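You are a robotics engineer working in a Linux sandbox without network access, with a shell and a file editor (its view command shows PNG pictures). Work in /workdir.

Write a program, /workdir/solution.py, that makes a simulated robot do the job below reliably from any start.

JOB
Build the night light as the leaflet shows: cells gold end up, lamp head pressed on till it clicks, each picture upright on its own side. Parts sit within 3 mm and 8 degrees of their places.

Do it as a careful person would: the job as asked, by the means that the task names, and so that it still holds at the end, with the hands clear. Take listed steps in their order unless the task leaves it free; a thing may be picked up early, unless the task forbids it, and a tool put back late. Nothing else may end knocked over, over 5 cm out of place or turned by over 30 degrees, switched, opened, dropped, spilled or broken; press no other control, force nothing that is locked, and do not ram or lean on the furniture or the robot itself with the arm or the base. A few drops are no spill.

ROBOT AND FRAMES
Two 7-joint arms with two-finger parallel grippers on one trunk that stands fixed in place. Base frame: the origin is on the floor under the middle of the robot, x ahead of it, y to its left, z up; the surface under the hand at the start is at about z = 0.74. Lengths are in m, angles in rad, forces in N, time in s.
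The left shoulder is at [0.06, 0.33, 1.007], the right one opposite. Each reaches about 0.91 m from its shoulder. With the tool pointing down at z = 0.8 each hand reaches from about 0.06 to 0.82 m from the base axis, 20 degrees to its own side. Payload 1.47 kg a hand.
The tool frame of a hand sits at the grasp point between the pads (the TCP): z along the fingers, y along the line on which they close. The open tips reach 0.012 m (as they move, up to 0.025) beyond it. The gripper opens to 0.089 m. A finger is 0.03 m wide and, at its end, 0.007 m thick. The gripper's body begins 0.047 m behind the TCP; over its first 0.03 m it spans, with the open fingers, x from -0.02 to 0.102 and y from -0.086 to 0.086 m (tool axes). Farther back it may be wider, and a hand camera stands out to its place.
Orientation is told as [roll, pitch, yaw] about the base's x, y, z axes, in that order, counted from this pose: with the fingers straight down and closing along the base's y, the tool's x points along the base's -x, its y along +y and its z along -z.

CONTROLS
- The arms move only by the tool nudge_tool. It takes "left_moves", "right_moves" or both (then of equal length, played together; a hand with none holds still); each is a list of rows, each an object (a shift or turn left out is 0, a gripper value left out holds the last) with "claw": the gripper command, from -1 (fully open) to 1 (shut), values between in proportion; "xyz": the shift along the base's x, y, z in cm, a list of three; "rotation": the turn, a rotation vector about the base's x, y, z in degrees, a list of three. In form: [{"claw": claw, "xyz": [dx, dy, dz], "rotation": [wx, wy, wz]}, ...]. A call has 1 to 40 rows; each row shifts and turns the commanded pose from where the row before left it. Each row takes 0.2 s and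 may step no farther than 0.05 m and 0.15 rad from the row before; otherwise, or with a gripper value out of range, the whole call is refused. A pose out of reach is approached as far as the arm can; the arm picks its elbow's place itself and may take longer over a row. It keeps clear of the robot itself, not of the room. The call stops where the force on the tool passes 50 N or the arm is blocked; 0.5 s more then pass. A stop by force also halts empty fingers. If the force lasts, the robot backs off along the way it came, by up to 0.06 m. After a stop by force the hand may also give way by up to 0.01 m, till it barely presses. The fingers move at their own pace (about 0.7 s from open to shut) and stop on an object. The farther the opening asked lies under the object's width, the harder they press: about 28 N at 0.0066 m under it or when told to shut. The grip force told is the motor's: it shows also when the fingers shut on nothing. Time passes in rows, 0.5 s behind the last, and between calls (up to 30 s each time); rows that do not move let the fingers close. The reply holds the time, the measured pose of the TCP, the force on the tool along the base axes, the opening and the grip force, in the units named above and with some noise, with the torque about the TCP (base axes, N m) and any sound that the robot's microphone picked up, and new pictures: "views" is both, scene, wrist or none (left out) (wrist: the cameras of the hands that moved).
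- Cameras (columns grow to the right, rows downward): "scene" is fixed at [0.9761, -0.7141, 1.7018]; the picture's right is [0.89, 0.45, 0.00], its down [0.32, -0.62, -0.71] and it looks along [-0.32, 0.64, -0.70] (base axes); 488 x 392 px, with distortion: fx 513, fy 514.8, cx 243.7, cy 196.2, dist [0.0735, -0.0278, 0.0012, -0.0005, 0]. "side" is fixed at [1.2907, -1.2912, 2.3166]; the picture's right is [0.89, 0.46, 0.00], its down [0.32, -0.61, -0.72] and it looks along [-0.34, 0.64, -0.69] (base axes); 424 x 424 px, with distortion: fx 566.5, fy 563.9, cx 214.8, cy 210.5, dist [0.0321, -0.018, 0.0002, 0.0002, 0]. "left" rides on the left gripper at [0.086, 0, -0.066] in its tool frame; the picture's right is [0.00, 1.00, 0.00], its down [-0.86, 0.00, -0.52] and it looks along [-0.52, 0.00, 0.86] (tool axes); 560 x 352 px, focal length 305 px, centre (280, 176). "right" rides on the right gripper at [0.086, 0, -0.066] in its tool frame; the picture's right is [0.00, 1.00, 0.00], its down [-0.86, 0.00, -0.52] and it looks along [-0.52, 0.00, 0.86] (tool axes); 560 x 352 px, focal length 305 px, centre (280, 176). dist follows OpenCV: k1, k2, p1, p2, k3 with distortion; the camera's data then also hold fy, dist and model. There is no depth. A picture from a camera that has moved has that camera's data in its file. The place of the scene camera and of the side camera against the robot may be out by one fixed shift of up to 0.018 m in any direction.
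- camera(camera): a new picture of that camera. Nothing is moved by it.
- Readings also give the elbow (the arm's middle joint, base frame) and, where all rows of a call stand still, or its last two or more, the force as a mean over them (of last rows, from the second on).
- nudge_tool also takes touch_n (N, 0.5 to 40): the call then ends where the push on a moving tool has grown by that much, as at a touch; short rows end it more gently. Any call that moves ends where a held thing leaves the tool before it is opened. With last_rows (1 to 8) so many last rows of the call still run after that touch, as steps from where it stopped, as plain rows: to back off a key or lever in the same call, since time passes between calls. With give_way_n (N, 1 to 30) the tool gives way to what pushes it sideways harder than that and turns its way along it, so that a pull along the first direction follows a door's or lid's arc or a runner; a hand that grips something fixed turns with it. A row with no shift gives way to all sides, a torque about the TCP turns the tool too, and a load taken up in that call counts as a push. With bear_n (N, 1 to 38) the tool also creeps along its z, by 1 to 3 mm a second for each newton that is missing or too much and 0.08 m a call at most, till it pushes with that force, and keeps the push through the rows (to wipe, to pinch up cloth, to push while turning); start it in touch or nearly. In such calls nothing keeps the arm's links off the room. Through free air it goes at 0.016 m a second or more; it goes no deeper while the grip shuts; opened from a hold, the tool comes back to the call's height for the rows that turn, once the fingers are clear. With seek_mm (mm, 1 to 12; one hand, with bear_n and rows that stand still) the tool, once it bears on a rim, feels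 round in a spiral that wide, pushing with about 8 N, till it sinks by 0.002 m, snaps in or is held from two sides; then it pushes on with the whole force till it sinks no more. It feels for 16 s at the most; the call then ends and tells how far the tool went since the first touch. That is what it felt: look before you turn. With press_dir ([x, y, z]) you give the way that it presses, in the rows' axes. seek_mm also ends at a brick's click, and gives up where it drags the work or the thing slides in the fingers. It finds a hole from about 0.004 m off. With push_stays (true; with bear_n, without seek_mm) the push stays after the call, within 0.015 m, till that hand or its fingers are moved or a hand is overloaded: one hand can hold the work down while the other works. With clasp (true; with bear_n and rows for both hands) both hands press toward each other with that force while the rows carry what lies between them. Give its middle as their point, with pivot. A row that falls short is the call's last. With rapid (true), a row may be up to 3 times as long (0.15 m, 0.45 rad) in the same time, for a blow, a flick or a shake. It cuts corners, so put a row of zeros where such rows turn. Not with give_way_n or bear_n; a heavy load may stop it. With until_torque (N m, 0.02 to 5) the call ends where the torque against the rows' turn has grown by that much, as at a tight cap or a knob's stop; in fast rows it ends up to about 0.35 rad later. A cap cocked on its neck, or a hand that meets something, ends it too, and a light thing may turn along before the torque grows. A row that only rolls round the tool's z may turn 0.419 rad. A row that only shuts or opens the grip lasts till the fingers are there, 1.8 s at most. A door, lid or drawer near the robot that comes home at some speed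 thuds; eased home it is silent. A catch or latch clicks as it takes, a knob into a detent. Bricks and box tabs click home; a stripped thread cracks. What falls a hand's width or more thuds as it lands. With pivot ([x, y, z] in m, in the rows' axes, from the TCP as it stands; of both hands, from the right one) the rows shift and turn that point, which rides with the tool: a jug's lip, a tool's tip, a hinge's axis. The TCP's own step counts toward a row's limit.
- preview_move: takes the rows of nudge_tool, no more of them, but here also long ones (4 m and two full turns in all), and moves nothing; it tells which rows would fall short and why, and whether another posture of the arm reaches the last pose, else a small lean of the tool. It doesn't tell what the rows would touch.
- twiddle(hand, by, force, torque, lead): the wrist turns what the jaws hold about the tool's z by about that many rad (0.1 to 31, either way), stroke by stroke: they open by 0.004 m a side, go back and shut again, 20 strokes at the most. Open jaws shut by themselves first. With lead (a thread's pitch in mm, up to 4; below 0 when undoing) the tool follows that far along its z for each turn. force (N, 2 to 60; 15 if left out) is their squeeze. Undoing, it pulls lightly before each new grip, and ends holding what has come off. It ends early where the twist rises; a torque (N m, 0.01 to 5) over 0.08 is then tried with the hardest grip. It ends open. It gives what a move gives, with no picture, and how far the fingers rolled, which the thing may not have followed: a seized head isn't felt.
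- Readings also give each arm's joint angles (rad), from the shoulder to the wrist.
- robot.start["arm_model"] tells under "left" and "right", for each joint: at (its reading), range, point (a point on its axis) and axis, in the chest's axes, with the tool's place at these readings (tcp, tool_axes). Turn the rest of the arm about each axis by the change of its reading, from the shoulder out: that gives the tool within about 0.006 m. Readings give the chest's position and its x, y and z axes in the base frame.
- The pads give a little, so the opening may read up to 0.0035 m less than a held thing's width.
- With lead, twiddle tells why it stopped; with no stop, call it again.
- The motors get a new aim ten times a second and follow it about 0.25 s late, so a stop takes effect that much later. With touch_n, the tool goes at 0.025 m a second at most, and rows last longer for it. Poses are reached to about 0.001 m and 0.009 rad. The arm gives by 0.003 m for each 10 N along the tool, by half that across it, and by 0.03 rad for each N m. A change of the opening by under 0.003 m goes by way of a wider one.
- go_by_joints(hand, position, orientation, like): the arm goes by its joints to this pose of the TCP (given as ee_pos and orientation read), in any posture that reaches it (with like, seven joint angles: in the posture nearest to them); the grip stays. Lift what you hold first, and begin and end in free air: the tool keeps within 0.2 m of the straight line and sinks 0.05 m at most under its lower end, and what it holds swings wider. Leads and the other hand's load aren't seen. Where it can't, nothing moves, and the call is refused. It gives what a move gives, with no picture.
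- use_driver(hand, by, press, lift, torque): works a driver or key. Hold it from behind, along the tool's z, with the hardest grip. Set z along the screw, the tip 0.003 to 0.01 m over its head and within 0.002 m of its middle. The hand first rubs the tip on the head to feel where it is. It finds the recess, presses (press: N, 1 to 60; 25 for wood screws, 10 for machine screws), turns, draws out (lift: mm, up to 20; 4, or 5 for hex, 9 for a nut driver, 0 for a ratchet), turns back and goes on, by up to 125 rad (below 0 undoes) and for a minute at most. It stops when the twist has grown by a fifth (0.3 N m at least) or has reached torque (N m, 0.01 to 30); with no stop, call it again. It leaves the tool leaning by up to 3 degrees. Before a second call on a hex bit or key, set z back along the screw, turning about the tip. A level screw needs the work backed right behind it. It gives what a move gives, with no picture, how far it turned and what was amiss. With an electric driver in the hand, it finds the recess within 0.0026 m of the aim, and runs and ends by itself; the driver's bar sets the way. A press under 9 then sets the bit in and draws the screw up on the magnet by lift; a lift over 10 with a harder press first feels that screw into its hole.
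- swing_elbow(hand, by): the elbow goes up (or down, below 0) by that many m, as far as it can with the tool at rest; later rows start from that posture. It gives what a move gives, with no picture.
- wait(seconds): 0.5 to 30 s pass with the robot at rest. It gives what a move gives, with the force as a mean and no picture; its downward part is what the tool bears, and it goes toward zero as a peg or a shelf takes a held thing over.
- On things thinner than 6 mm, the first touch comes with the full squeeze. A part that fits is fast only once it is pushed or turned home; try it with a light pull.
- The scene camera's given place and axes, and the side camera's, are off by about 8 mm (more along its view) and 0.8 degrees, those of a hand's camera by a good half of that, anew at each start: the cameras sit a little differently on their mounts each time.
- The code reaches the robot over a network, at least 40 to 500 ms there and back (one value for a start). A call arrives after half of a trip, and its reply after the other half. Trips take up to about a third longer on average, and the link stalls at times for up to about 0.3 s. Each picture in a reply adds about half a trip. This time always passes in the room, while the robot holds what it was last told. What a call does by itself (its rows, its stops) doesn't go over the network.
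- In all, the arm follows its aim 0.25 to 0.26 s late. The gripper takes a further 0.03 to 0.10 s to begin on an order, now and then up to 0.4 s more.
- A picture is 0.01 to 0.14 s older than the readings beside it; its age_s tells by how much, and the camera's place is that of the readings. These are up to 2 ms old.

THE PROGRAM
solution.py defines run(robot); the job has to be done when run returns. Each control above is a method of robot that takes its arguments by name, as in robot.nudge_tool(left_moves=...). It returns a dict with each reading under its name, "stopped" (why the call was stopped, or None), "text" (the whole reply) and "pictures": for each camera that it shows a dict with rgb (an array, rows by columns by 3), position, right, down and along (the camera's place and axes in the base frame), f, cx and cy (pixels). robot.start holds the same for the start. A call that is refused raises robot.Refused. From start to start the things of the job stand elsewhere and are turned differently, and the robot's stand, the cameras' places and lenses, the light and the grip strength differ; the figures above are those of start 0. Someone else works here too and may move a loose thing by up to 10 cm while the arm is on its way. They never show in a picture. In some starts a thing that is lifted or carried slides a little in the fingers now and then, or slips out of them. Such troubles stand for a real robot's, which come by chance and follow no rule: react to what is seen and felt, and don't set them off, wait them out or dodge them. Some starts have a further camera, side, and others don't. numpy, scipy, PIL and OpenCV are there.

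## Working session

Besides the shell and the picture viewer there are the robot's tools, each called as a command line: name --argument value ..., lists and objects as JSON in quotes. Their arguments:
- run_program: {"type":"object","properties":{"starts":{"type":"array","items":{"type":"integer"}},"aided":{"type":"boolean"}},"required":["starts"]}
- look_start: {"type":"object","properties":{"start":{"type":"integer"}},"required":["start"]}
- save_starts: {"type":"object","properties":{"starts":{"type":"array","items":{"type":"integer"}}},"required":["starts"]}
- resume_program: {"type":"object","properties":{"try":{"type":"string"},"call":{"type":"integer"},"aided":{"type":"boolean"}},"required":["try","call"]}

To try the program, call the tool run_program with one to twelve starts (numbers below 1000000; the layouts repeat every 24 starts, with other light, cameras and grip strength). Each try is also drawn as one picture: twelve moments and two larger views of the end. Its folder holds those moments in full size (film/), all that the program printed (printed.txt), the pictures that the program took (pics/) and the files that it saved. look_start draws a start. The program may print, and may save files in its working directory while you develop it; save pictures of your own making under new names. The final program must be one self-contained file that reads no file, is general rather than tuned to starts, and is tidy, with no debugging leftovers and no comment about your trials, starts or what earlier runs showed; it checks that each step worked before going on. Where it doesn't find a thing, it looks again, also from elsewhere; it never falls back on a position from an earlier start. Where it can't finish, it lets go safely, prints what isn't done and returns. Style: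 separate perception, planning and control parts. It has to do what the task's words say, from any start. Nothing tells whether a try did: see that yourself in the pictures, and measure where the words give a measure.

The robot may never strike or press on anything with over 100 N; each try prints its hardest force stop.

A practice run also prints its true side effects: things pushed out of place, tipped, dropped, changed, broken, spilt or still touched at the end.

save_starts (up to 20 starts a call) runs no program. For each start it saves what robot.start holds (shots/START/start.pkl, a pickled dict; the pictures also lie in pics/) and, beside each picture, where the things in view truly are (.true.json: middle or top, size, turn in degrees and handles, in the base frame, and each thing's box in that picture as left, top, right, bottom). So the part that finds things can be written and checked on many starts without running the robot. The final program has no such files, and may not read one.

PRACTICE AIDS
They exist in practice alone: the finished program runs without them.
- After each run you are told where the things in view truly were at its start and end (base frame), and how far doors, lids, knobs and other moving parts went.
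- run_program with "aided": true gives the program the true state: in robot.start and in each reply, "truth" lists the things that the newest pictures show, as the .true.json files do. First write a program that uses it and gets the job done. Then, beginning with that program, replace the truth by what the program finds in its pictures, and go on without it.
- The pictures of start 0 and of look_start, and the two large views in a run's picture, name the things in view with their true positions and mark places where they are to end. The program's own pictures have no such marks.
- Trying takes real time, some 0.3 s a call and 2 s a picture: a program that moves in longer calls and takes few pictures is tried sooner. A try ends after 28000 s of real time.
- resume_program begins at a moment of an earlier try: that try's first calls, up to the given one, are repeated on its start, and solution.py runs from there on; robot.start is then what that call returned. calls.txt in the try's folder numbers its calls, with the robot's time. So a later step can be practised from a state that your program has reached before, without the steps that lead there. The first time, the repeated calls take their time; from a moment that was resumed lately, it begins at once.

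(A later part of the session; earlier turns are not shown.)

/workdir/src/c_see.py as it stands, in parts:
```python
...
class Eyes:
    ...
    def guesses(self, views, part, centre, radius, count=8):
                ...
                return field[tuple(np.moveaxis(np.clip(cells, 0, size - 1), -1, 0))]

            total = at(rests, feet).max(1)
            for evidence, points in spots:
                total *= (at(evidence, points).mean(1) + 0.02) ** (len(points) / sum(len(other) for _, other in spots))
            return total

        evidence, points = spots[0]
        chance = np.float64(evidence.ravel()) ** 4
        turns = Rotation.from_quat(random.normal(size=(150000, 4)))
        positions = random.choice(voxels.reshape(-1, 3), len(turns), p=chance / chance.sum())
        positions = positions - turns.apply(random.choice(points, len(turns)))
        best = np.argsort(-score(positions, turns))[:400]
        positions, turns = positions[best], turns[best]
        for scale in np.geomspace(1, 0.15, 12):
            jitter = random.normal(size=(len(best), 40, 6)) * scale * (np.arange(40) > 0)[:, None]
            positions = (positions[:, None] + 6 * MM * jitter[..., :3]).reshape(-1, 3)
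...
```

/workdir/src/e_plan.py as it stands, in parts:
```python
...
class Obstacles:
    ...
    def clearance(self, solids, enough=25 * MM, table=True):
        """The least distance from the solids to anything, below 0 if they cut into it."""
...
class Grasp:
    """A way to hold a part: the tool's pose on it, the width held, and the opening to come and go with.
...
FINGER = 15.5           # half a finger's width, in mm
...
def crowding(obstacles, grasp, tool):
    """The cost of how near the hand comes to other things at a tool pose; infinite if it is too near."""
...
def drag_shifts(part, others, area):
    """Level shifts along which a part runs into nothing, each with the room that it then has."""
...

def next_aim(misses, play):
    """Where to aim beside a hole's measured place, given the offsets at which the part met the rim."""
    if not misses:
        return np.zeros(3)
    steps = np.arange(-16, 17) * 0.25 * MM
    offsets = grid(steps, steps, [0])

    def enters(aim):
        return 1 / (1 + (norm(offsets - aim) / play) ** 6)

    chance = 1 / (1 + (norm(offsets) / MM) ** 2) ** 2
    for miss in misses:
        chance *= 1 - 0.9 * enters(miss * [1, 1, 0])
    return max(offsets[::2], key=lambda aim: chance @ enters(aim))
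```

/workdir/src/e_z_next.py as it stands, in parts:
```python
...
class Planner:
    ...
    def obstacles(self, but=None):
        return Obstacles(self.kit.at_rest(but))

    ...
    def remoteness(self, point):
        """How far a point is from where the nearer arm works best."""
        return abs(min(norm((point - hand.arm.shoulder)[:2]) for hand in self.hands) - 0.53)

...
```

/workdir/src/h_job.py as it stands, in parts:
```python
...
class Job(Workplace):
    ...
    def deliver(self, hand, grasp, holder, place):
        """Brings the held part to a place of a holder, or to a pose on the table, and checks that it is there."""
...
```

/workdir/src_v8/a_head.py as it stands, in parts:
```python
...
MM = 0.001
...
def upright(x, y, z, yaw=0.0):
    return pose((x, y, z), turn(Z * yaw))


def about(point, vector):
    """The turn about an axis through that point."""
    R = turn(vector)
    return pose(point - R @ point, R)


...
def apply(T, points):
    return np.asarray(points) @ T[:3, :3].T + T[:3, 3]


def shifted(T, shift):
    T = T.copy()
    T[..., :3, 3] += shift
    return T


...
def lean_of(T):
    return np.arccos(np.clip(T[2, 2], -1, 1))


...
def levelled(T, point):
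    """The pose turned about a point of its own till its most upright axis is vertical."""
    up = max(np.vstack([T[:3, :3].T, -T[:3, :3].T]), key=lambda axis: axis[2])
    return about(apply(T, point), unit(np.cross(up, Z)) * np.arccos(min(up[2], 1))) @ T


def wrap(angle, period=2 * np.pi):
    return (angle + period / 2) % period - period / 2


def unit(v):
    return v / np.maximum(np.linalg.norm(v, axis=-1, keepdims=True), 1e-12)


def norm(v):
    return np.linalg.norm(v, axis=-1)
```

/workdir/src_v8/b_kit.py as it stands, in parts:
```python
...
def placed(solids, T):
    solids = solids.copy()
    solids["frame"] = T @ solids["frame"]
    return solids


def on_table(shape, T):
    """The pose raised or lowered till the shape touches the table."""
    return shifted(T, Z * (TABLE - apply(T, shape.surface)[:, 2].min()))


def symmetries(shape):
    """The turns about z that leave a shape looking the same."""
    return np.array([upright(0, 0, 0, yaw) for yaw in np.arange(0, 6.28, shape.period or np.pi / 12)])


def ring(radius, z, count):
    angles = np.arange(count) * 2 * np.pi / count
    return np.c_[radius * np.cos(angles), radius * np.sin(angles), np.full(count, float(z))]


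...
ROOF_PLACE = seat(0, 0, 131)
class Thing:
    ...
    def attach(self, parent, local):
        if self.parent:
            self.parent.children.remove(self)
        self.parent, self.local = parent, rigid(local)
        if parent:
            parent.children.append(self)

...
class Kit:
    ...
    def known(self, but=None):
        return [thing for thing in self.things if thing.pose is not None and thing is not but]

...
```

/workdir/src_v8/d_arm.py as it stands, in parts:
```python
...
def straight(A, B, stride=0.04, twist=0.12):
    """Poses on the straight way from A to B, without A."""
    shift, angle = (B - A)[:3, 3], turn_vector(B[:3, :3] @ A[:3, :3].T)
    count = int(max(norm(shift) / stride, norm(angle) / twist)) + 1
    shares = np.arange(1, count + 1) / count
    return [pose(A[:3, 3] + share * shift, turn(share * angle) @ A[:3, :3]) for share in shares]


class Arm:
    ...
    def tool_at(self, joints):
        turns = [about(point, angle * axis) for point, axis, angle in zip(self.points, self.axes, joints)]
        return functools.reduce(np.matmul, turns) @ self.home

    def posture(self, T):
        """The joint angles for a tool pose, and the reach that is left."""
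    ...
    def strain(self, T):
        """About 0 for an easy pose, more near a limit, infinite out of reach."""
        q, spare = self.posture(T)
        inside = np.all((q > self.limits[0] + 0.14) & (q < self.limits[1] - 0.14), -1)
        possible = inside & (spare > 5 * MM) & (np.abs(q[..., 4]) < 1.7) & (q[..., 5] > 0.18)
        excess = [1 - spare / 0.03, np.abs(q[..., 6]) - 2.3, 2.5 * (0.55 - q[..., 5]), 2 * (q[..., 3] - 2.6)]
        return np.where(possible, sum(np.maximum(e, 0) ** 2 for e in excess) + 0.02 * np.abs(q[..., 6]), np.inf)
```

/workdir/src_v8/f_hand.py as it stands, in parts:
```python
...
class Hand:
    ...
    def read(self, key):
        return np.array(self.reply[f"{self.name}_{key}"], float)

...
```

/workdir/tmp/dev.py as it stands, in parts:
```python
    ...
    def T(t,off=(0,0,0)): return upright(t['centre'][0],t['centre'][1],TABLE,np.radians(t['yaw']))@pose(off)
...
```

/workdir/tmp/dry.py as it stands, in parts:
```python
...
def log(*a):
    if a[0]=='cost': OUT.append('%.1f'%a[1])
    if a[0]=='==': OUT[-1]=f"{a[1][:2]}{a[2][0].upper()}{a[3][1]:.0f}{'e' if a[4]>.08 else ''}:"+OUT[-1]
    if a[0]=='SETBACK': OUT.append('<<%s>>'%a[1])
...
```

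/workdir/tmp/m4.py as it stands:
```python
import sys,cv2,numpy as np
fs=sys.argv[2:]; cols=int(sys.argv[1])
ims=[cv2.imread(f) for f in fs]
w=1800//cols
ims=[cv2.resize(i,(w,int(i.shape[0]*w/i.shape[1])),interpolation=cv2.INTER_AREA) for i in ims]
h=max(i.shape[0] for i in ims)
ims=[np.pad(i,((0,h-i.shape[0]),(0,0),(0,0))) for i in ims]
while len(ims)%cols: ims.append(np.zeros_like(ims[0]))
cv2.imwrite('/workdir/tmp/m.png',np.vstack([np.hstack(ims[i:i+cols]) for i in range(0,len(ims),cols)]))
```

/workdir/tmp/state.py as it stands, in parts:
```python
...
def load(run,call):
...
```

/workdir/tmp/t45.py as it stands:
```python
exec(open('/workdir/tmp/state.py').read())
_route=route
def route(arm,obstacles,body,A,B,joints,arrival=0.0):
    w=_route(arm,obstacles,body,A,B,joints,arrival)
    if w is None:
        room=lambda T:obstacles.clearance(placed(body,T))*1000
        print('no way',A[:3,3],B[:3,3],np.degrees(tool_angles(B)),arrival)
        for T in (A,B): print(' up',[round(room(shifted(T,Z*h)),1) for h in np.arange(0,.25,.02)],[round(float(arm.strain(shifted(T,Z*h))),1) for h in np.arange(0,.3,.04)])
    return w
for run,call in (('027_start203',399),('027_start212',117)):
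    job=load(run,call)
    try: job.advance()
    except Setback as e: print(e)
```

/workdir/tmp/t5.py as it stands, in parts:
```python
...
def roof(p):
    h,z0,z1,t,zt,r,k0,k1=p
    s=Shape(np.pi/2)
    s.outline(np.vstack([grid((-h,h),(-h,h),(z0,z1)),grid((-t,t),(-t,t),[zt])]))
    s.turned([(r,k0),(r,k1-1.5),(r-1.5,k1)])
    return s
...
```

```bash
cd /workdir && python3 - <<'E'
p='src/e_plan.py'; s=open(p).read()
a=s.index('def route('); b=s.index('def next_aim(')
s=s[:a]+'''def exits(arm, T, height, roundabout):
    """Poses in reach at that height to which the tool might go straight from T, the most direct first.

    Roundabout ones may lie to any side and have the fingers turned downwards.
    """
    if height < T[2, 3] + 5 * MM:
        return [T]
    above, inward = shifted(T, Z * (height - T[2, 3])), unit((arm.shoulder - T[:3, 3]) * [1, 1, 0])
    if roundabout:
        straighten = unit(np.cross(Z, T[:3, 2])) * (np.pi - lean_of(T))
        options = np.array([shifted(about(above[:3, 3], share * straighten) @ above, aside)
                            for aside in np.vstack([0 * Z, ring(0.04, 0, 8), ring(0.1, 0, 8)]) for share in (0, 1)])
        return options[arm.strain(options) < 3]
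    options = np.array([shifted(above, inward * step) for step in np.arange(0, 0.3, 0.01)])
    strains = arm.strain(options)
    k = np.argmax(strains < max(arm.strain(T), 0.8))
    return [options[k]] if np.isfinite(strains[k]) else []


def route(arm, obstacles, body, A, B, joints, arrival=0.0):
    """A way from A to B that keeps the body (solids in the tool frame) clear, or None.

    It goes straight up to a first pose, by the joints to a second, no lower than arrival, and straight down;
    those two poses are returned. Where there is no such way, the straight stretches may slant and pass closer by.
    """

    def room(T):
        return obstacles.clearance(placed(body, T))

    def is_free(T, margin, widening=0.0):
        return room(T) >= min([margin] + [gap + widening * norm((T - end)[:3, 3]) for gap, end in ends]) - 2 * MM

    def way_out(end, height, roundabout):
        for top in exits(arm, end, height, roundabout):
            stretch = [] if end is A and touching else straight(end, top, 0.01 if roundabout else 0.02)
            if all(is_free(T, (6 if roundabout else 22) * MM) for T in stretch):
                return top
        return None

    ends, touching = [(room(T), T) for T in (A, B)], room(A) < 2 * MM
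    for roundabout, height in itertools.product((False, True), np.arange(min(A[2, 3], B[2, 3]), 1.25, 0.02)):
        first, second = way_out(A, height, roundabout), way_out(B, max(height, arrival), roundabout)
        if first is not None and second is not None:
            start, end = joints + wrap(arm.posture(first)[0] - arm.posture(A)[0]), arm.posture(second)[0]
            count = int(np.abs(end - start) @ (35, 35, 35, 25, 15, 15, 6)) + 2
            if all(is_free(arm.tool_at(q), 22 * MM, 0.15) for q in np.linspace(start, end, count)[1:-1]):
                log("route", roundabout, first[:3, 3], second[:3, 3]) if roundabout else None  # dev
                return first, second
    return None


'''+s[b:]
open(p,'w').write(s)
E
cat >> tmp/t45.py <<'E'
job=load('027_start203',406); hand=job.hands[1]; roof=job.kit.roof; roof.attach(hand.mount,roof.local); hand.grip_gap=hand.gap
g=Grasp((0,0,39.5),7,17.4,7,0,-12); hand.grasp=g; job.robot.width=g.width; job.robot.short=0
t=time.time()
try: job.deliver(hand,g,job.kit.base,ROOF_PLACE); print('delivered',time.time()-t)
except Setback as e: print(e)
E
time python3 tmp/t45.py 2>&1 | sed 's/np.float64//g'; python3 tmp/dry.py 0 7 19 20
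```

```text
027_start203 state at call 397
   cost 0.6544340786298543
   == roof right [  0. -12.   0.] 0.0174 base [0.    0.    0.131] [0. 0. 1.]
027_start212 state at call 117
   cost 3.7540162755787065
   == cell left [ 0. 65.  0.] 0.014 post holder [ 0.03  -0.055  0.006] [0. 0. 1.]
   route True [0.625 0.153 0.938] [0.673 0.086 0.87 ]
027_start203 state at call 406
   route True [ 0.563 -0.114  0.977] [ 0.594 -0.002  0.977]
delivered 0.5266540050506592
0 6s 263 84 views8/5 ceL-12:0.2 ceR-0:0.6 laR-0:0.0 poL-0:0.1 poL-0:0.0 poL-0:0.0 poL-0:0.0 clR30e:1.5 stL24:0.6 caL24:1.0 moR12:0.3 toR-0:0.0 roR-0:0.0
7 5s 264 85 views8/5 ceL-12:0.3 ceL-0:0.6 laL-0:0.0 poL-0:0.0 poL-0:0.0 poL-0:0.0 poL-0:0.0 clR-0:0.2 stR-0:0.1 caR-0:0.1 moR-0:0.1 toR-0:0.0 roR-0:0.0
19 8s 253 82 views8/5 ceL-12:0.3 ceL-0:0.5 laR-0:0.1 poR12:0.1 poR-0:0.1 poR12:0.1 poR-0:0.0 clR30e:2.4 stR12e:1.0 caR22e:1.3 moR12:0.2 toR-0:0.0 roR-0:0.0
20 7s 255 82 views8/5 ceL-12:0.3 ceL-0:0.5 laR-0:0.1 poL24:0.7 poR-0:0.1 poL-0:0.1 poL-0:0.0 clR27e:1.6 stR12e:0.9 caR22e:1.1 moR12:0.2 toR-0:0.0 roR-0:0.0
real	0m2.497s
user	0m2.549s
sys	0m0.128s
```

```bash
cd /workdir && n=$(grep -n "DROP star" runs/027_start207/log.txt | head -1 | cut -d: -f1); sed -n "$((n-3)),\$p" runs/027_start207/log.txt | grep -v "^ *#" | grep -v -E "^(guess|follow|STEP|other)" | uniq | head -24 | cut -c1-160; ls runs/027_start207/*.jpg | tail -8
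```

```text
DROP star panel swing 2 8
SETBACK dropped
   shown 52 lost
   shown 53 lost
   shown 54 lost
   shown 55 lost
made out (0.94 0.65)
fallen [ 0.7265 -0.0465  0.7562] [ 0.707   0.69   -0.1549] 0.9415 0.9415
made out (0.94 0.65)
examined star panel 0.944 [ 0.7265 -0.0464  0.7562] [ 0.7072  0.6899 -0.1542]
settled None [ 0.7265 -0.0464  0.7562] [ 0.7072  0.6899 -0.1542]
   shown 56 examined
   shown 57 examined
   shown 58 examined
cost 99
SETBACK no grasp reaches both the star panel and its place
cost 99
SETBACK no grasp reaches both the star panel and its place
cost 99
SETBACK no grasp reaches both the star panel and its place
cost 99
SETBACK no grasp reaches both the star panel and its place
cost 99
SETBACK no grasp reaches both the star panel and its place
runs/027_start207/o051_held.jpg
runs/027_start207/o052_lost.jpg
runs/027_start207/o053_lost.jpg
runs/027_start207/o054_lost.jpg
runs/027_start207/o055_lost.jpg
runs/027_start207/o056_examined.jpg
runs/027_start207/o057_examined.jpg
runs/027_start207/o058_examined.jpg
```

```bash
cd /workdir && python3 tmp/m4.py 3 runs/027_start207/o05{3,6,7}_*.jpg
```

```text
(no output)
```

View /workdir/tmp/m.png

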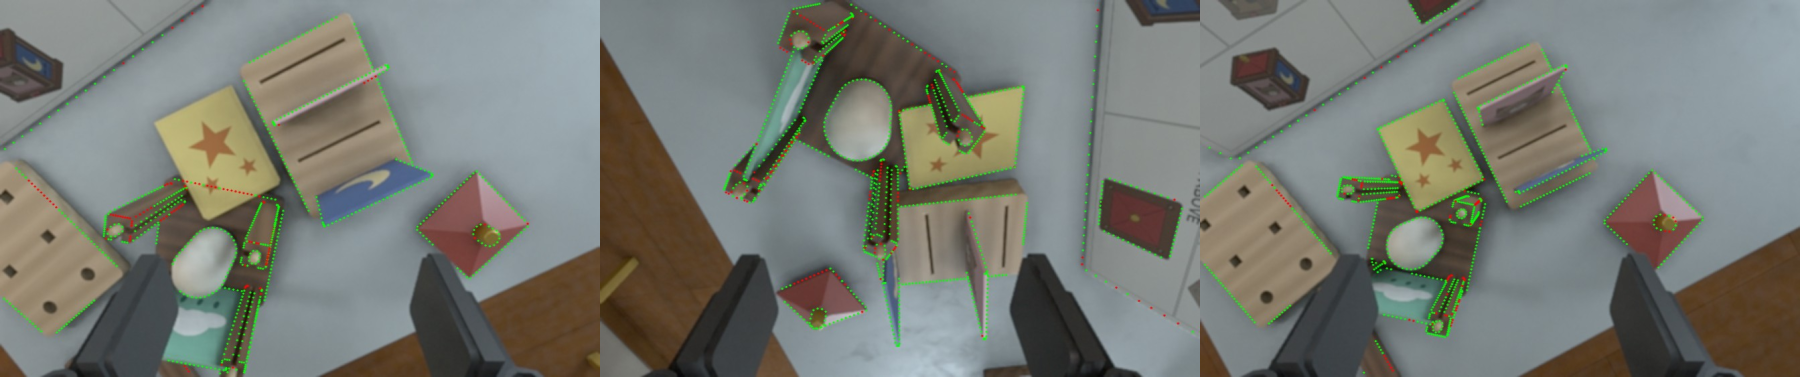

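```bash
cd /workdir && cat > tmp/t46.py <<'E'
exec(open('/workdir/tmp/state.py').read())
job=load('027_start207',999); kit=job.kit; P=job.planner; part=kit.panels['star']
outlook=P.outlook(part); obstacles=P.obstacles(part); middle=part.middle
lying=on_table(part.shape,levelled(part.pose,part.shape.middle))@symmetries(part.shape)
opts=[(outlook(shifted(lying,sh)),25*P.remoteness(middle+sh),100*room,sh) for sh,room in drag_shifts(part,kit.known(but=part),kit.area)]
print('here',opts[0]); print(len(opts))
for o in sorted(opts,key=lambda o:o[0]+o[1]-o[2])[:8]: print(o)
# where can shut fingers press at all
for u in (-30,0,30):
  for v in (15,40,65,90,102):
    point=apply(part.pose,np.array([u,0,v])*MM)+Z*.0015; res=[]
    for tilt,hand in itertools.product((0,10,20,30,40,55),job.hands):
        g=Grasp((0,0,FINGER*np.sin(np.radians(tilt))),0,0,0,0,tilt); T=np.array([upright(*point,y) for y in np.arange(24)*np.pi/12])@g.local
        st=hand.arm.strain(shifted(T,Z*.02)); ok=[k for k in range(24) if st[k]<2 and crowding(obstacles,g,T[k])<3]
        if ok: res.append(f'{hand.name[0]}{tilt}:{len(ok)}')
    print(u,v,point,res)
print(kit.area)
E
python3 tmp/t46.py 2>&1 | sed 's/np.float64//g' | cut -c1-170
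```

```text
027_start207 state at call 239
here (8, (4.855309081213013), (2.4364616188259522), array([0., 0., 0.]))
7
(8, (5.3200235319088796), (3.0795080346889914), array([0.014, 0.014, 0.   ]))
(8, (5.786526233140457), (3.484056041131224), array([0.028, 0.028, 0.   ]))
(8, (5.351739574322331), (2.9797291312320464), array([0.017, 0.01 , 0.   ]))
(8, (4.855309081213013), (2.4364616188259522), array([0., 0., 0.]))
(8, (5.350506991756731), (2.8158000505081153), array([0.019, 0.005, 0.   ]))
(8, (5.848356302456106), (3.2578084013482895), array([0.035, 0.02 , 0.   ]))
(8, (6.254688874074354), (3.416317398198607), array([0.042, 0.042, 0.   ]))
-30 15 [ 0.719 -0.095  0.76 ] []
-30 40 [ 0.737 -0.078  0.756] []
-30 65 [ 0.754 -0.061  0.752] []
-30 90 [ 0.772 -0.044  0.748] ['l30:1', 'l40:2', 'l55:2']
-30 102 [ 0.78  -0.035  0.746] ['l30:1', 'l40:2', 'l55:1']
0 15 [ 0.699 -0.074  0.764] []
0 40 [ 0.716 -0.056  0.76 ] []
0 65 [ 0.734 -0.039  0.756] []
0 90 [ 0.752 -0.022  0.752] ['l20:1', 'l30:1', 'l40:2', 'l55:1']
0 102 [ 0.76  -0.014  0.75 ] ['l20:1', 'r20:1', 'l30:2', 'l40:2', 'l55:1']
30 15 [ 0.678 -0.052  0.768] []
30 40 [ 0.696 -0.035  0.764] []
30 65 [ 0.714 -0.017  0.76 ] ['l40:1', 'l55:1']
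30 90 [ 0.731 -0.     0.756] ['l30:1', 'l40:2', 'l55:2']
30 102 [0.74  0.008 0.754] ['l20:2', 'l30:3', 'l40:3', 'l55:1']
[[ 0.962 -0.085]
 [ 0.658  0.174]
 [ 0.559  0.217]
 [ 0.351 -0.021]
 [ 0.672 -0.341]
 [ 0.676 -0.342]
 [ 0.693 -0.351]
 [ 0.727 -0.367]
 [ 0.748 -0.377]]
```

```bash
cd /workdir; ls; ls tmp | head -100; cmp solution.py tmp/clean_v8.py && echo same_as_v8; diff -rq src src_v8
```

```text
__pycache__
build.sh
pics
runs
shots
solution.py
src
src_v1
src_v2
src_v3
src_v4
src_v5
src_v6
src_v8
start0
tmp
base.py
bench.py
c_see_old.py
clean.py
clean_v6.py
clean_v7.py
clean_v8.py
dev.py
dry.py
exp1.py
exp2.py
fall.py
fit0.py
harness.py
kin.py
lg.sh
m.png
m0.png
m1.png
m4.py
mont.py
o1.txt
o2.txt
pan.pkl
pl.py
rect.py
replay.py
resume.py
resurvey.py
show.py
state.py
stress.py
stress2.py
stress3.py
stress4.py
surv.py
surv_fit.pkl
sv
sv.py
t1.py
t10.py
t11.py
t12.py
t13.py
t14.py
t15.py
t16.py
t17.py
t18.py
t19.py
t2.py
t20.py
t21.py
t22.py
t23.py
t24.py
t25.py
t26.py
t27.py
t28.py
t29.py
t3.py
t30.py
t31.py
t32.py
t4.py
t40.py
t41.py
t42.py
t43.py
t44.py
t45.py
t46.py
t5.py
t6.py
t7.py
t8.py
t9.py
truth.py
unused.py
x0.pkl
same_as_v8
Files src/c_see.py and src_v8/c_see.py differ
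Files src/e_plan.py and src_v8/e_plan.py differ
Files src/e_z_next.py and src_v8/e_z_next.py differ
Files src/g_move.py and src_v8/g_move.py differ
Files src/h_job.py and src_v8/h_job.py differ
```

```bash
cd /workdir; diff -ru src_v8 src; wc -l src/*
```

```text
diff -ru src_v8/c_see.py src/c_see.py
--- src_v8/c_see.py	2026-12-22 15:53:07.152588045 +0000
+++ src/c_see.py	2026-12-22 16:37:08.531953070 +0000
@@ -504,14 +504,15 @@
         """Looks for a thing on the table. Leaves it at the best pose and returns the confidence in that."""
         results = []
         believed = [] if thing.pose is None else [thing.pose]
-        for candidate in believed + self.candidates(views, thing, centre, radius):
+        for rank, candidate in enumerate(believed + self.candidates(views, thing, centre, radius)):
             thing.pose = candidate
             self.locate(views, thing, reach=9 * MM, turned=0.12)
             mistaken = thing is self.kit.base and self.openness(views, thing) > 0.3
-            results.append((0.0 if mistaken else self.confidence(views, thing) or 0.0, thing.pose))
-            if results[-1][0] > 0.8:
+            confidence = 0.0 if mistaken else self.confidence(views, thing) or 0.0
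+            results.append((confidence - 0.02 * rank, confidence, thing.pose))
+            if confidence > 0.8:
                 break
-        confidence, thing.pose = max(results, key=lambda result: result[0])
+        _, confidence, thing.pose = max(results, key=lambda result: result[0])
         return confidence
 
     # Searching for a part that has fallen
diff -ru src_v8/e_plan.py src/e_plan.py
--- src_v8/e_plan.py	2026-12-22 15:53:07.152532480 +0000
+++ src/e_plan.py	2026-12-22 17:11:35.082452289 +0000
@@ -45,7 +45,7 @@
 
 
 Move = collections.namedtuple("Move", "part turned hand grasp holder place")
-Drag = collections.namedtuple("Drag", "part hand start shift")
+Drag = collections.namedtuple("Drag", "part hand start shift gain")
 
 
 class Fit:
@@ -218,39 +218,79 @@
     return [(shift, np.minimum(around.query((surface + shift)[:, :2])[0], 0.05).mean()) for shift in shifts]
 
 
+def drag_strokes(part, shift):
+    """Ways to draw a lying part towards a shift: each a point to press on, the fingers' shift and the part's.
+
+    A round part rolls at half the fingers' pace, so the stroke has to end before they run off its crest.
+    """
+    surface, middle, ahead = apply(part.pose, part.shape.surface), part.middle, unit(shift)
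+    across = np.cross(Z, part.pose[:3, 2]) * (not part.shape.period)
+    rolled = across * (across @ shift)
+    if norm(rolled) > 0.2 * norm(shift):
+        crest = np.r_[middle[:2], surface[:, 2].max()]
+        shares = [(behind, min((behind + 9 * MM) / norm(rolled), 1)) for behind in (10 * MM, 5 * MM, 0)]
+        return [(crest - behind * unit(rolled), share * (shift + rolled), share * shift) for behind, share in shares]
+    strokes = []
+    for along, aside in DRAG_POINTS:
+        point = middle + (along * ahead + aside * np.cross(Z, ahead)) * MM
+        under = surface[norm((surface - point)[:, :2]) < 6 * MM]
+        if len(under):
+            strokes.append((np.r_[point[:2], under[:, 2].max()], shift, shift))
+    return strokes
+
+
 def lowest(solids):
     return np.min(solids["frame"][:, 2, 3] - (np.abs(solids["frame"][:, 2, :3]) * solids["half"]).sum(1))
 
 
+def exits(arm, T, height, roundabout):
+    """Poses in reach at that height to which the tool might go straight from T, the most direct first.
+
+    Roundabout ones may lie to any side and have the fingers turned downwards.
+    """
+    if height < T[2, 3] + 5 * MM:
+        return [T]
+    above, inward = shifted(T, Z * (height - T[2, 3])), unit((arm.shoulder - T[:3, 3]) * [1, 1, 0])
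+    if roundabout:
+        straighten = unit(np.cross(Z, T[:3, 2])) * (np.pi - lean_of(T))
+        options = np.array([shifted(about(above[:3, 3], share * straighten) @ above, aside)
+                            for aside in np.vstack([0 * Z, ring(0.04, 0, 8), ring(0.1, 0, 8)]) for share in (0, 1)])
+        return options[arm.strain(options) < 3]
+    options = np.array([shifted(above, inward * step) for step in np.arange(0, 0.3, 0.01)])
+    strains = arm.strain(options)
+    k = np.argmax(strains < max(arm.strain(T), 0.8))
+    return [options[k]] if np.isfinite(strains[k]) else []
+
+
 def route(arm, obstacles, body, A, B, joints, arrival=0.0):
     """A way from A to B that keeps the body (solids in the tool frame) clear, or None.
 
     It goes straight up to a first pose, by the joints to a second, no lower than arrival, and straight down;
-    those two poses are returned.
+    those two poses are returned. Where there is no such way, the straight stretches may slant and pass closer by.
     """
 
     def room(T):
         return obstacles.clearance(placed(body, T))
 
-    def raised(T, height):
-        if height < T[2, 3] + 5 * MM:
-            return T
-        inward = unit((arm.shoulder - T[:3, 3]) * [1, 1, 0])
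-        options = np.array([shifted(T, Z * (height - T[2, 3]) + inward * step) for step in np.arange(0, 0.3, 0.01)])
-        return options[np.argmax(arm.strain(options) < max(arm.strain(T), 0.8))]
+    def is_free(T, margin, widening=0.0):
+        return room(T) >= min([margin] + [gap + widening * norm((T - end)[:3, 3]) for gap, end in ends]) - 2 * MM
 
-    def is_free(T, widening):
-        return room(T) >= min([22 * MM] + [gap + widening * norm((T - end)[:3, 3]) for gap, end in ends]) - 2 * MM
+    def way_out(end, height, roundabout):
+        for top in exits(arm, end, height, roundabout):
+            stretch = [] if end is A and touching else straight(end, top, 0.01 if roundabout else 0.02)
+            if all(is_free(T, (6 if roundabout else 22) * MM) for T in stretch):
+                return top
+        return None
 
     ends, touching = [(room(T), T) for T in (A, B)], room(A) < 2 * MM
-    for height in np.arange(min(A[2, 3], B[2, 3]), 1.25, 0.02):
-        first, second = raised(A, height), raised(B, max(height, arrival))
-        start, end = joints + wrap(arm.posture(first)[0] - arm.posture(A)[0]), arm.posture(second)[0]
-        count = int(np.abs(end - start) @ (35, 35, 35, 25, 15, 15, 6)) + 2
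-        if (all(T is origin or np.isfinite(arm.strain(T)) for T, origin in ((first, A), (second, B)))
-                and all(is_free(arm.tool_at(q), 0.15) for q in np.linspace(start, end, count)[1:-1])
-                and all(is_free(T, 0) for T in straight(A, first, 0.02) * (not touching) + straight(B, second, 0.02))):
-            return first, second
+    for roundabout, height in itertools.product((False, True), np.arange(min(A[2, 3], B[2, 3]), 1.25, 0.02)):
+        first, second = way_out(A, height, roundabout), way_out(B, max(height, arrival), roundabout)
+        if first is not None and second is not None:
+            start, end = joints + wrap(arm.posture(first)[0] - arm.posture(A)[0]), arm.posture(second)[0]
+            count = int(np.abs(end - start) @ (35, 35, 35, 25, 15, 15, 6)) + 2
+            if all(is_free(arm.tool_at(q), 22 * MM, 0.15) for q in np.linspace(start, end, count)[1:-1]):
+                log("route", roundabout, first[:3, 3], second[:3, 3]) if roundabout else None  # dev
+                return first, second
     return None
 
 
diff -ru src_v8/e_z_next.py src/e_z_next.py
--- src_v8/e_z_next.py	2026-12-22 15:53:07.152618401 +0000
+++ src/e_z_next.py	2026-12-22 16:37:08.530861646 +0000
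@@ -161,16 +161,17 @@
 
     # Drags, for a part that can't be gripped where it is
 
-    def stroke(self, part, obstacles, point, shift):
+    def stroke(self, part, obstacles, point, shift, gain):
         """The Drag with which shut fingers, pressed on a point of a part, go by that shift; None if no hand can."""
-        poses = np.array([upright(*point, yaw) for yaw in np.arange(12) * np.pi / 6])
+        lengthwise_first = sorted(np.arange(12) * np.pi / 6, key=lambda yaw: abs(np.sin(yaw)))
+        poses = np.array([upright(*point, np.arctan2(shift[1], shift[0]) + yaw) for yaw in lengthwise_first])
         for tilt, hand in itertools.product((0, 20, 40), self.hands):
             grasp = Grasp((0, 0, FINGER * np.sin(np.radians(tilt))), 0, 0, 0, 0, tilt)
             for start in poses @ grasp.local:
                 way = np.array([shifted(start, shift * share) for share in (0, 1, 0.5, 0.25, 0.75)])
                 in_reach = hand.arm.strain(shifted(way, Z * 0.02)).max() < 2
                 if in_reach and all(crowding(obstacles, grasp, T) < 3 for T in way):
-                    return Drag(part, hand, start, shift)
+                    return Drag(part, hand, start, shift, gain)
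         return None
 
     def freeing_drag(self, part, outlook):
@@ -182,12 +183,8 @@
         here, *others = [(outlook(shifted(lying, shift)) + 25 * self.remoteness(middle + shift) - 100 * room, shift)
                          for shift, room in drag_shifts(part, self.kit.known(but=part), self.kit.area)]
         better = sorted((option for option in others if option[0] < here[0] - 0.2), key=lambda option: option[0])
-        for (_, shift), (ahead, aside) in itertools.product(better[:20], DRAG_POINTS):
-            point = middle + (ahead * unit(shift) + aside * np.cross(Z, unit(shift))) * MM
-            under = surface[norm((surface - point)[:, :2]) < 6 * MM]
-            if len(under) and (drag := self.stroke(part, obstacles, np.r_[point[:2], under[:, 2].max()], shift)):
-                return drag
-        return None
+        drags = (self.stroke(part, obstacles, *way) for _, shift in better[:20] for way in drag_strokes(part, shift))
+        return next(filter(None, drags), None)
 
     def righting_drag(self, part):
         """For a part that stands askew in its place on the base, the Drag that draws its top back; else None."""
@@ -197,7 +194,7 @@
             shift = (apply(seated, top) - point) * (1, 1, 0)
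             askew = norm((seated - part.pose)[:3, 3]) < 5 * MM and 2 * MM < norm(shift) < 18 * MM
             if holder is self.kit.base and askew and self.times_tried(point) < 2:
-                return self.stroke(part, self.obstacles(part), point, shift)
+                return self.stroke(part, self.obstacles(part), point, shift, shift * norm(shift) / 0.03)
         return None
 
     # The choice
diff -ru src_v8/g_move.py src/g_move.py
--- src_v8/g_move.py	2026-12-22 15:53:07.152631524 +0000
+++ src/g_move.py	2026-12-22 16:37:08.531386847 +0000
@@ -10,6 +10,10 @@
     """A thing was found at another place."""
 
 
+class NotFound(Setback):
+    """A thing was searched for in vain."""
+
+
 class Workplace:
     """Both hands and what they know of the table."""
 
@@ -101,7 +105,7 @@
                 thing.pose = before
             spot = centre + np.array([x, y, 0]) * radius / 2
             views.append(self.look_down(self.nearest_hand(spot), spot, 1.15))
-        raise Setback(f"the {thing.name} was not found")
+        raise NotFound(f"the {thing.name} was not found")
 
     def follow(self, view, thing):
         """Measures a thing on the table again. If it is not there, looks for it and raises Moved."""
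@@ -168,8 +172,9 @@
                     return
             if not x and not y:
                 self.check_others(views, part, centre)
-        part.last_seen = pose(centre)
-        raise Setback(f"the {part.name} was not found")
+        inwards = unit(np.r_[self.kit.area.mean(0) - centre[:2], 0])
+        part.last_seen = pose(centre + 0.03 * inwards)      # so that the next search looks from other places
+        raise NotFound(f"the {part.name} was not found")
 
     # The first survey
 
diff -ru src_v8/h_job.py src/h_job.py
--- src_v8/h_job.py	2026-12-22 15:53:07.152642683 +0000
+++ src/h_job.py	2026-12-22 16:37:08.531538904 +0000
@@ -3,6 +3,10 @@
 # Control: the job
 # ----------------------------------------------------------------------------
 
+MOST_MOVES = 36     # how many moves it may take to fit one more part
+MOST_SEARCHES = 7   # how many of these may be searches in vain
+
+
 class Job(Workplace):
     """Carries out the planner's moves and checks each of them."""
 
@@ -146,8 +150,8 @@
         hand.rise(-0.045 - height, 1.5 * MM, touch_n=FITS[part.kind].force + 8)
         hand.rise(0.03)
 
-    def drag(self, part, hand, start, shift):
-        """Presses lightly on a part with shut fingers and draws it along."""
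+    def drag(self, part, hand, start, shift, gain):
+        """Presses lightly on a part with shut fingers and draws them along, which should move the part by gain."""
         log("== drag", part.name, hand.name, np.degrees(tool_angles(start)), start[:3, 3], shift)
         hand.set_opening(0)
         self.go(hand, shifted(start, Z * 0.025))
@@ -156,7 +160,7 @@
         hand.send([{"xyz": (shift * 100 / count).tolist()}] * count, bear_n=4, press_dir=[0, 0, -1])
         hand.rise(0.03)
         self.planner.tried.append(apply(start, Z * finger_reach(0)))
-        part.pose = shifted(part.pose, shift * min(norm(shift) / 0.03, 1))
+        part.pose = shifted(part.pose, gain)
         self.examine(part)
 
     def set_aside(self, hand):
@@ -213,18 +217,21 @@
 
     def build(self):
         """Works through the leaflet till it is done or the moves stop bringing it further."""
-        fewest, moves = len(self.kit.parts), 0
+        fewest = np.inf
         while self.kit.missing() or self.knocked:
             left = sum(map(len, self.kit.missing()))
-            fewest, moves = min(fewest, left), 1 if left < fewest else moves + 1
+            if left < fewest:
+                fewest, moves, searches = left, 0, 0
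+            moves += 1
+            if moves > MOST_MOVES:
+                raise Setback("the moves bring it no further")
             try:
                 self.advance()
-            except Setback:
-                log("SETBACK", sys.exc_info()[1])
-                if moves >= 22:
+            except Setback as setback:
+                log("SETBACK", setback)
+                searches += isinstance(setback, NotFound)
+                if moves == MOST_MOVES or searches == MOST_SEARCHES:
                     raise
-            if moves > 28:
-                raise Setback("the moves bring it no further")
 
     def clear_hands(self):
         """Sets down what the hands still hold and takes them out of the way."""
   101 src/a_head.py
   412 src/b_kit.py
   690 src/c_see.py
    81 src/d_arm.py
   310 src/e_plan.py
   237 src/e_z_next.py
   159 src/f_hand.py
   217 src/g_move.py
   248 src/h_job.py
    12 src/i_run.py
  2467 total
```

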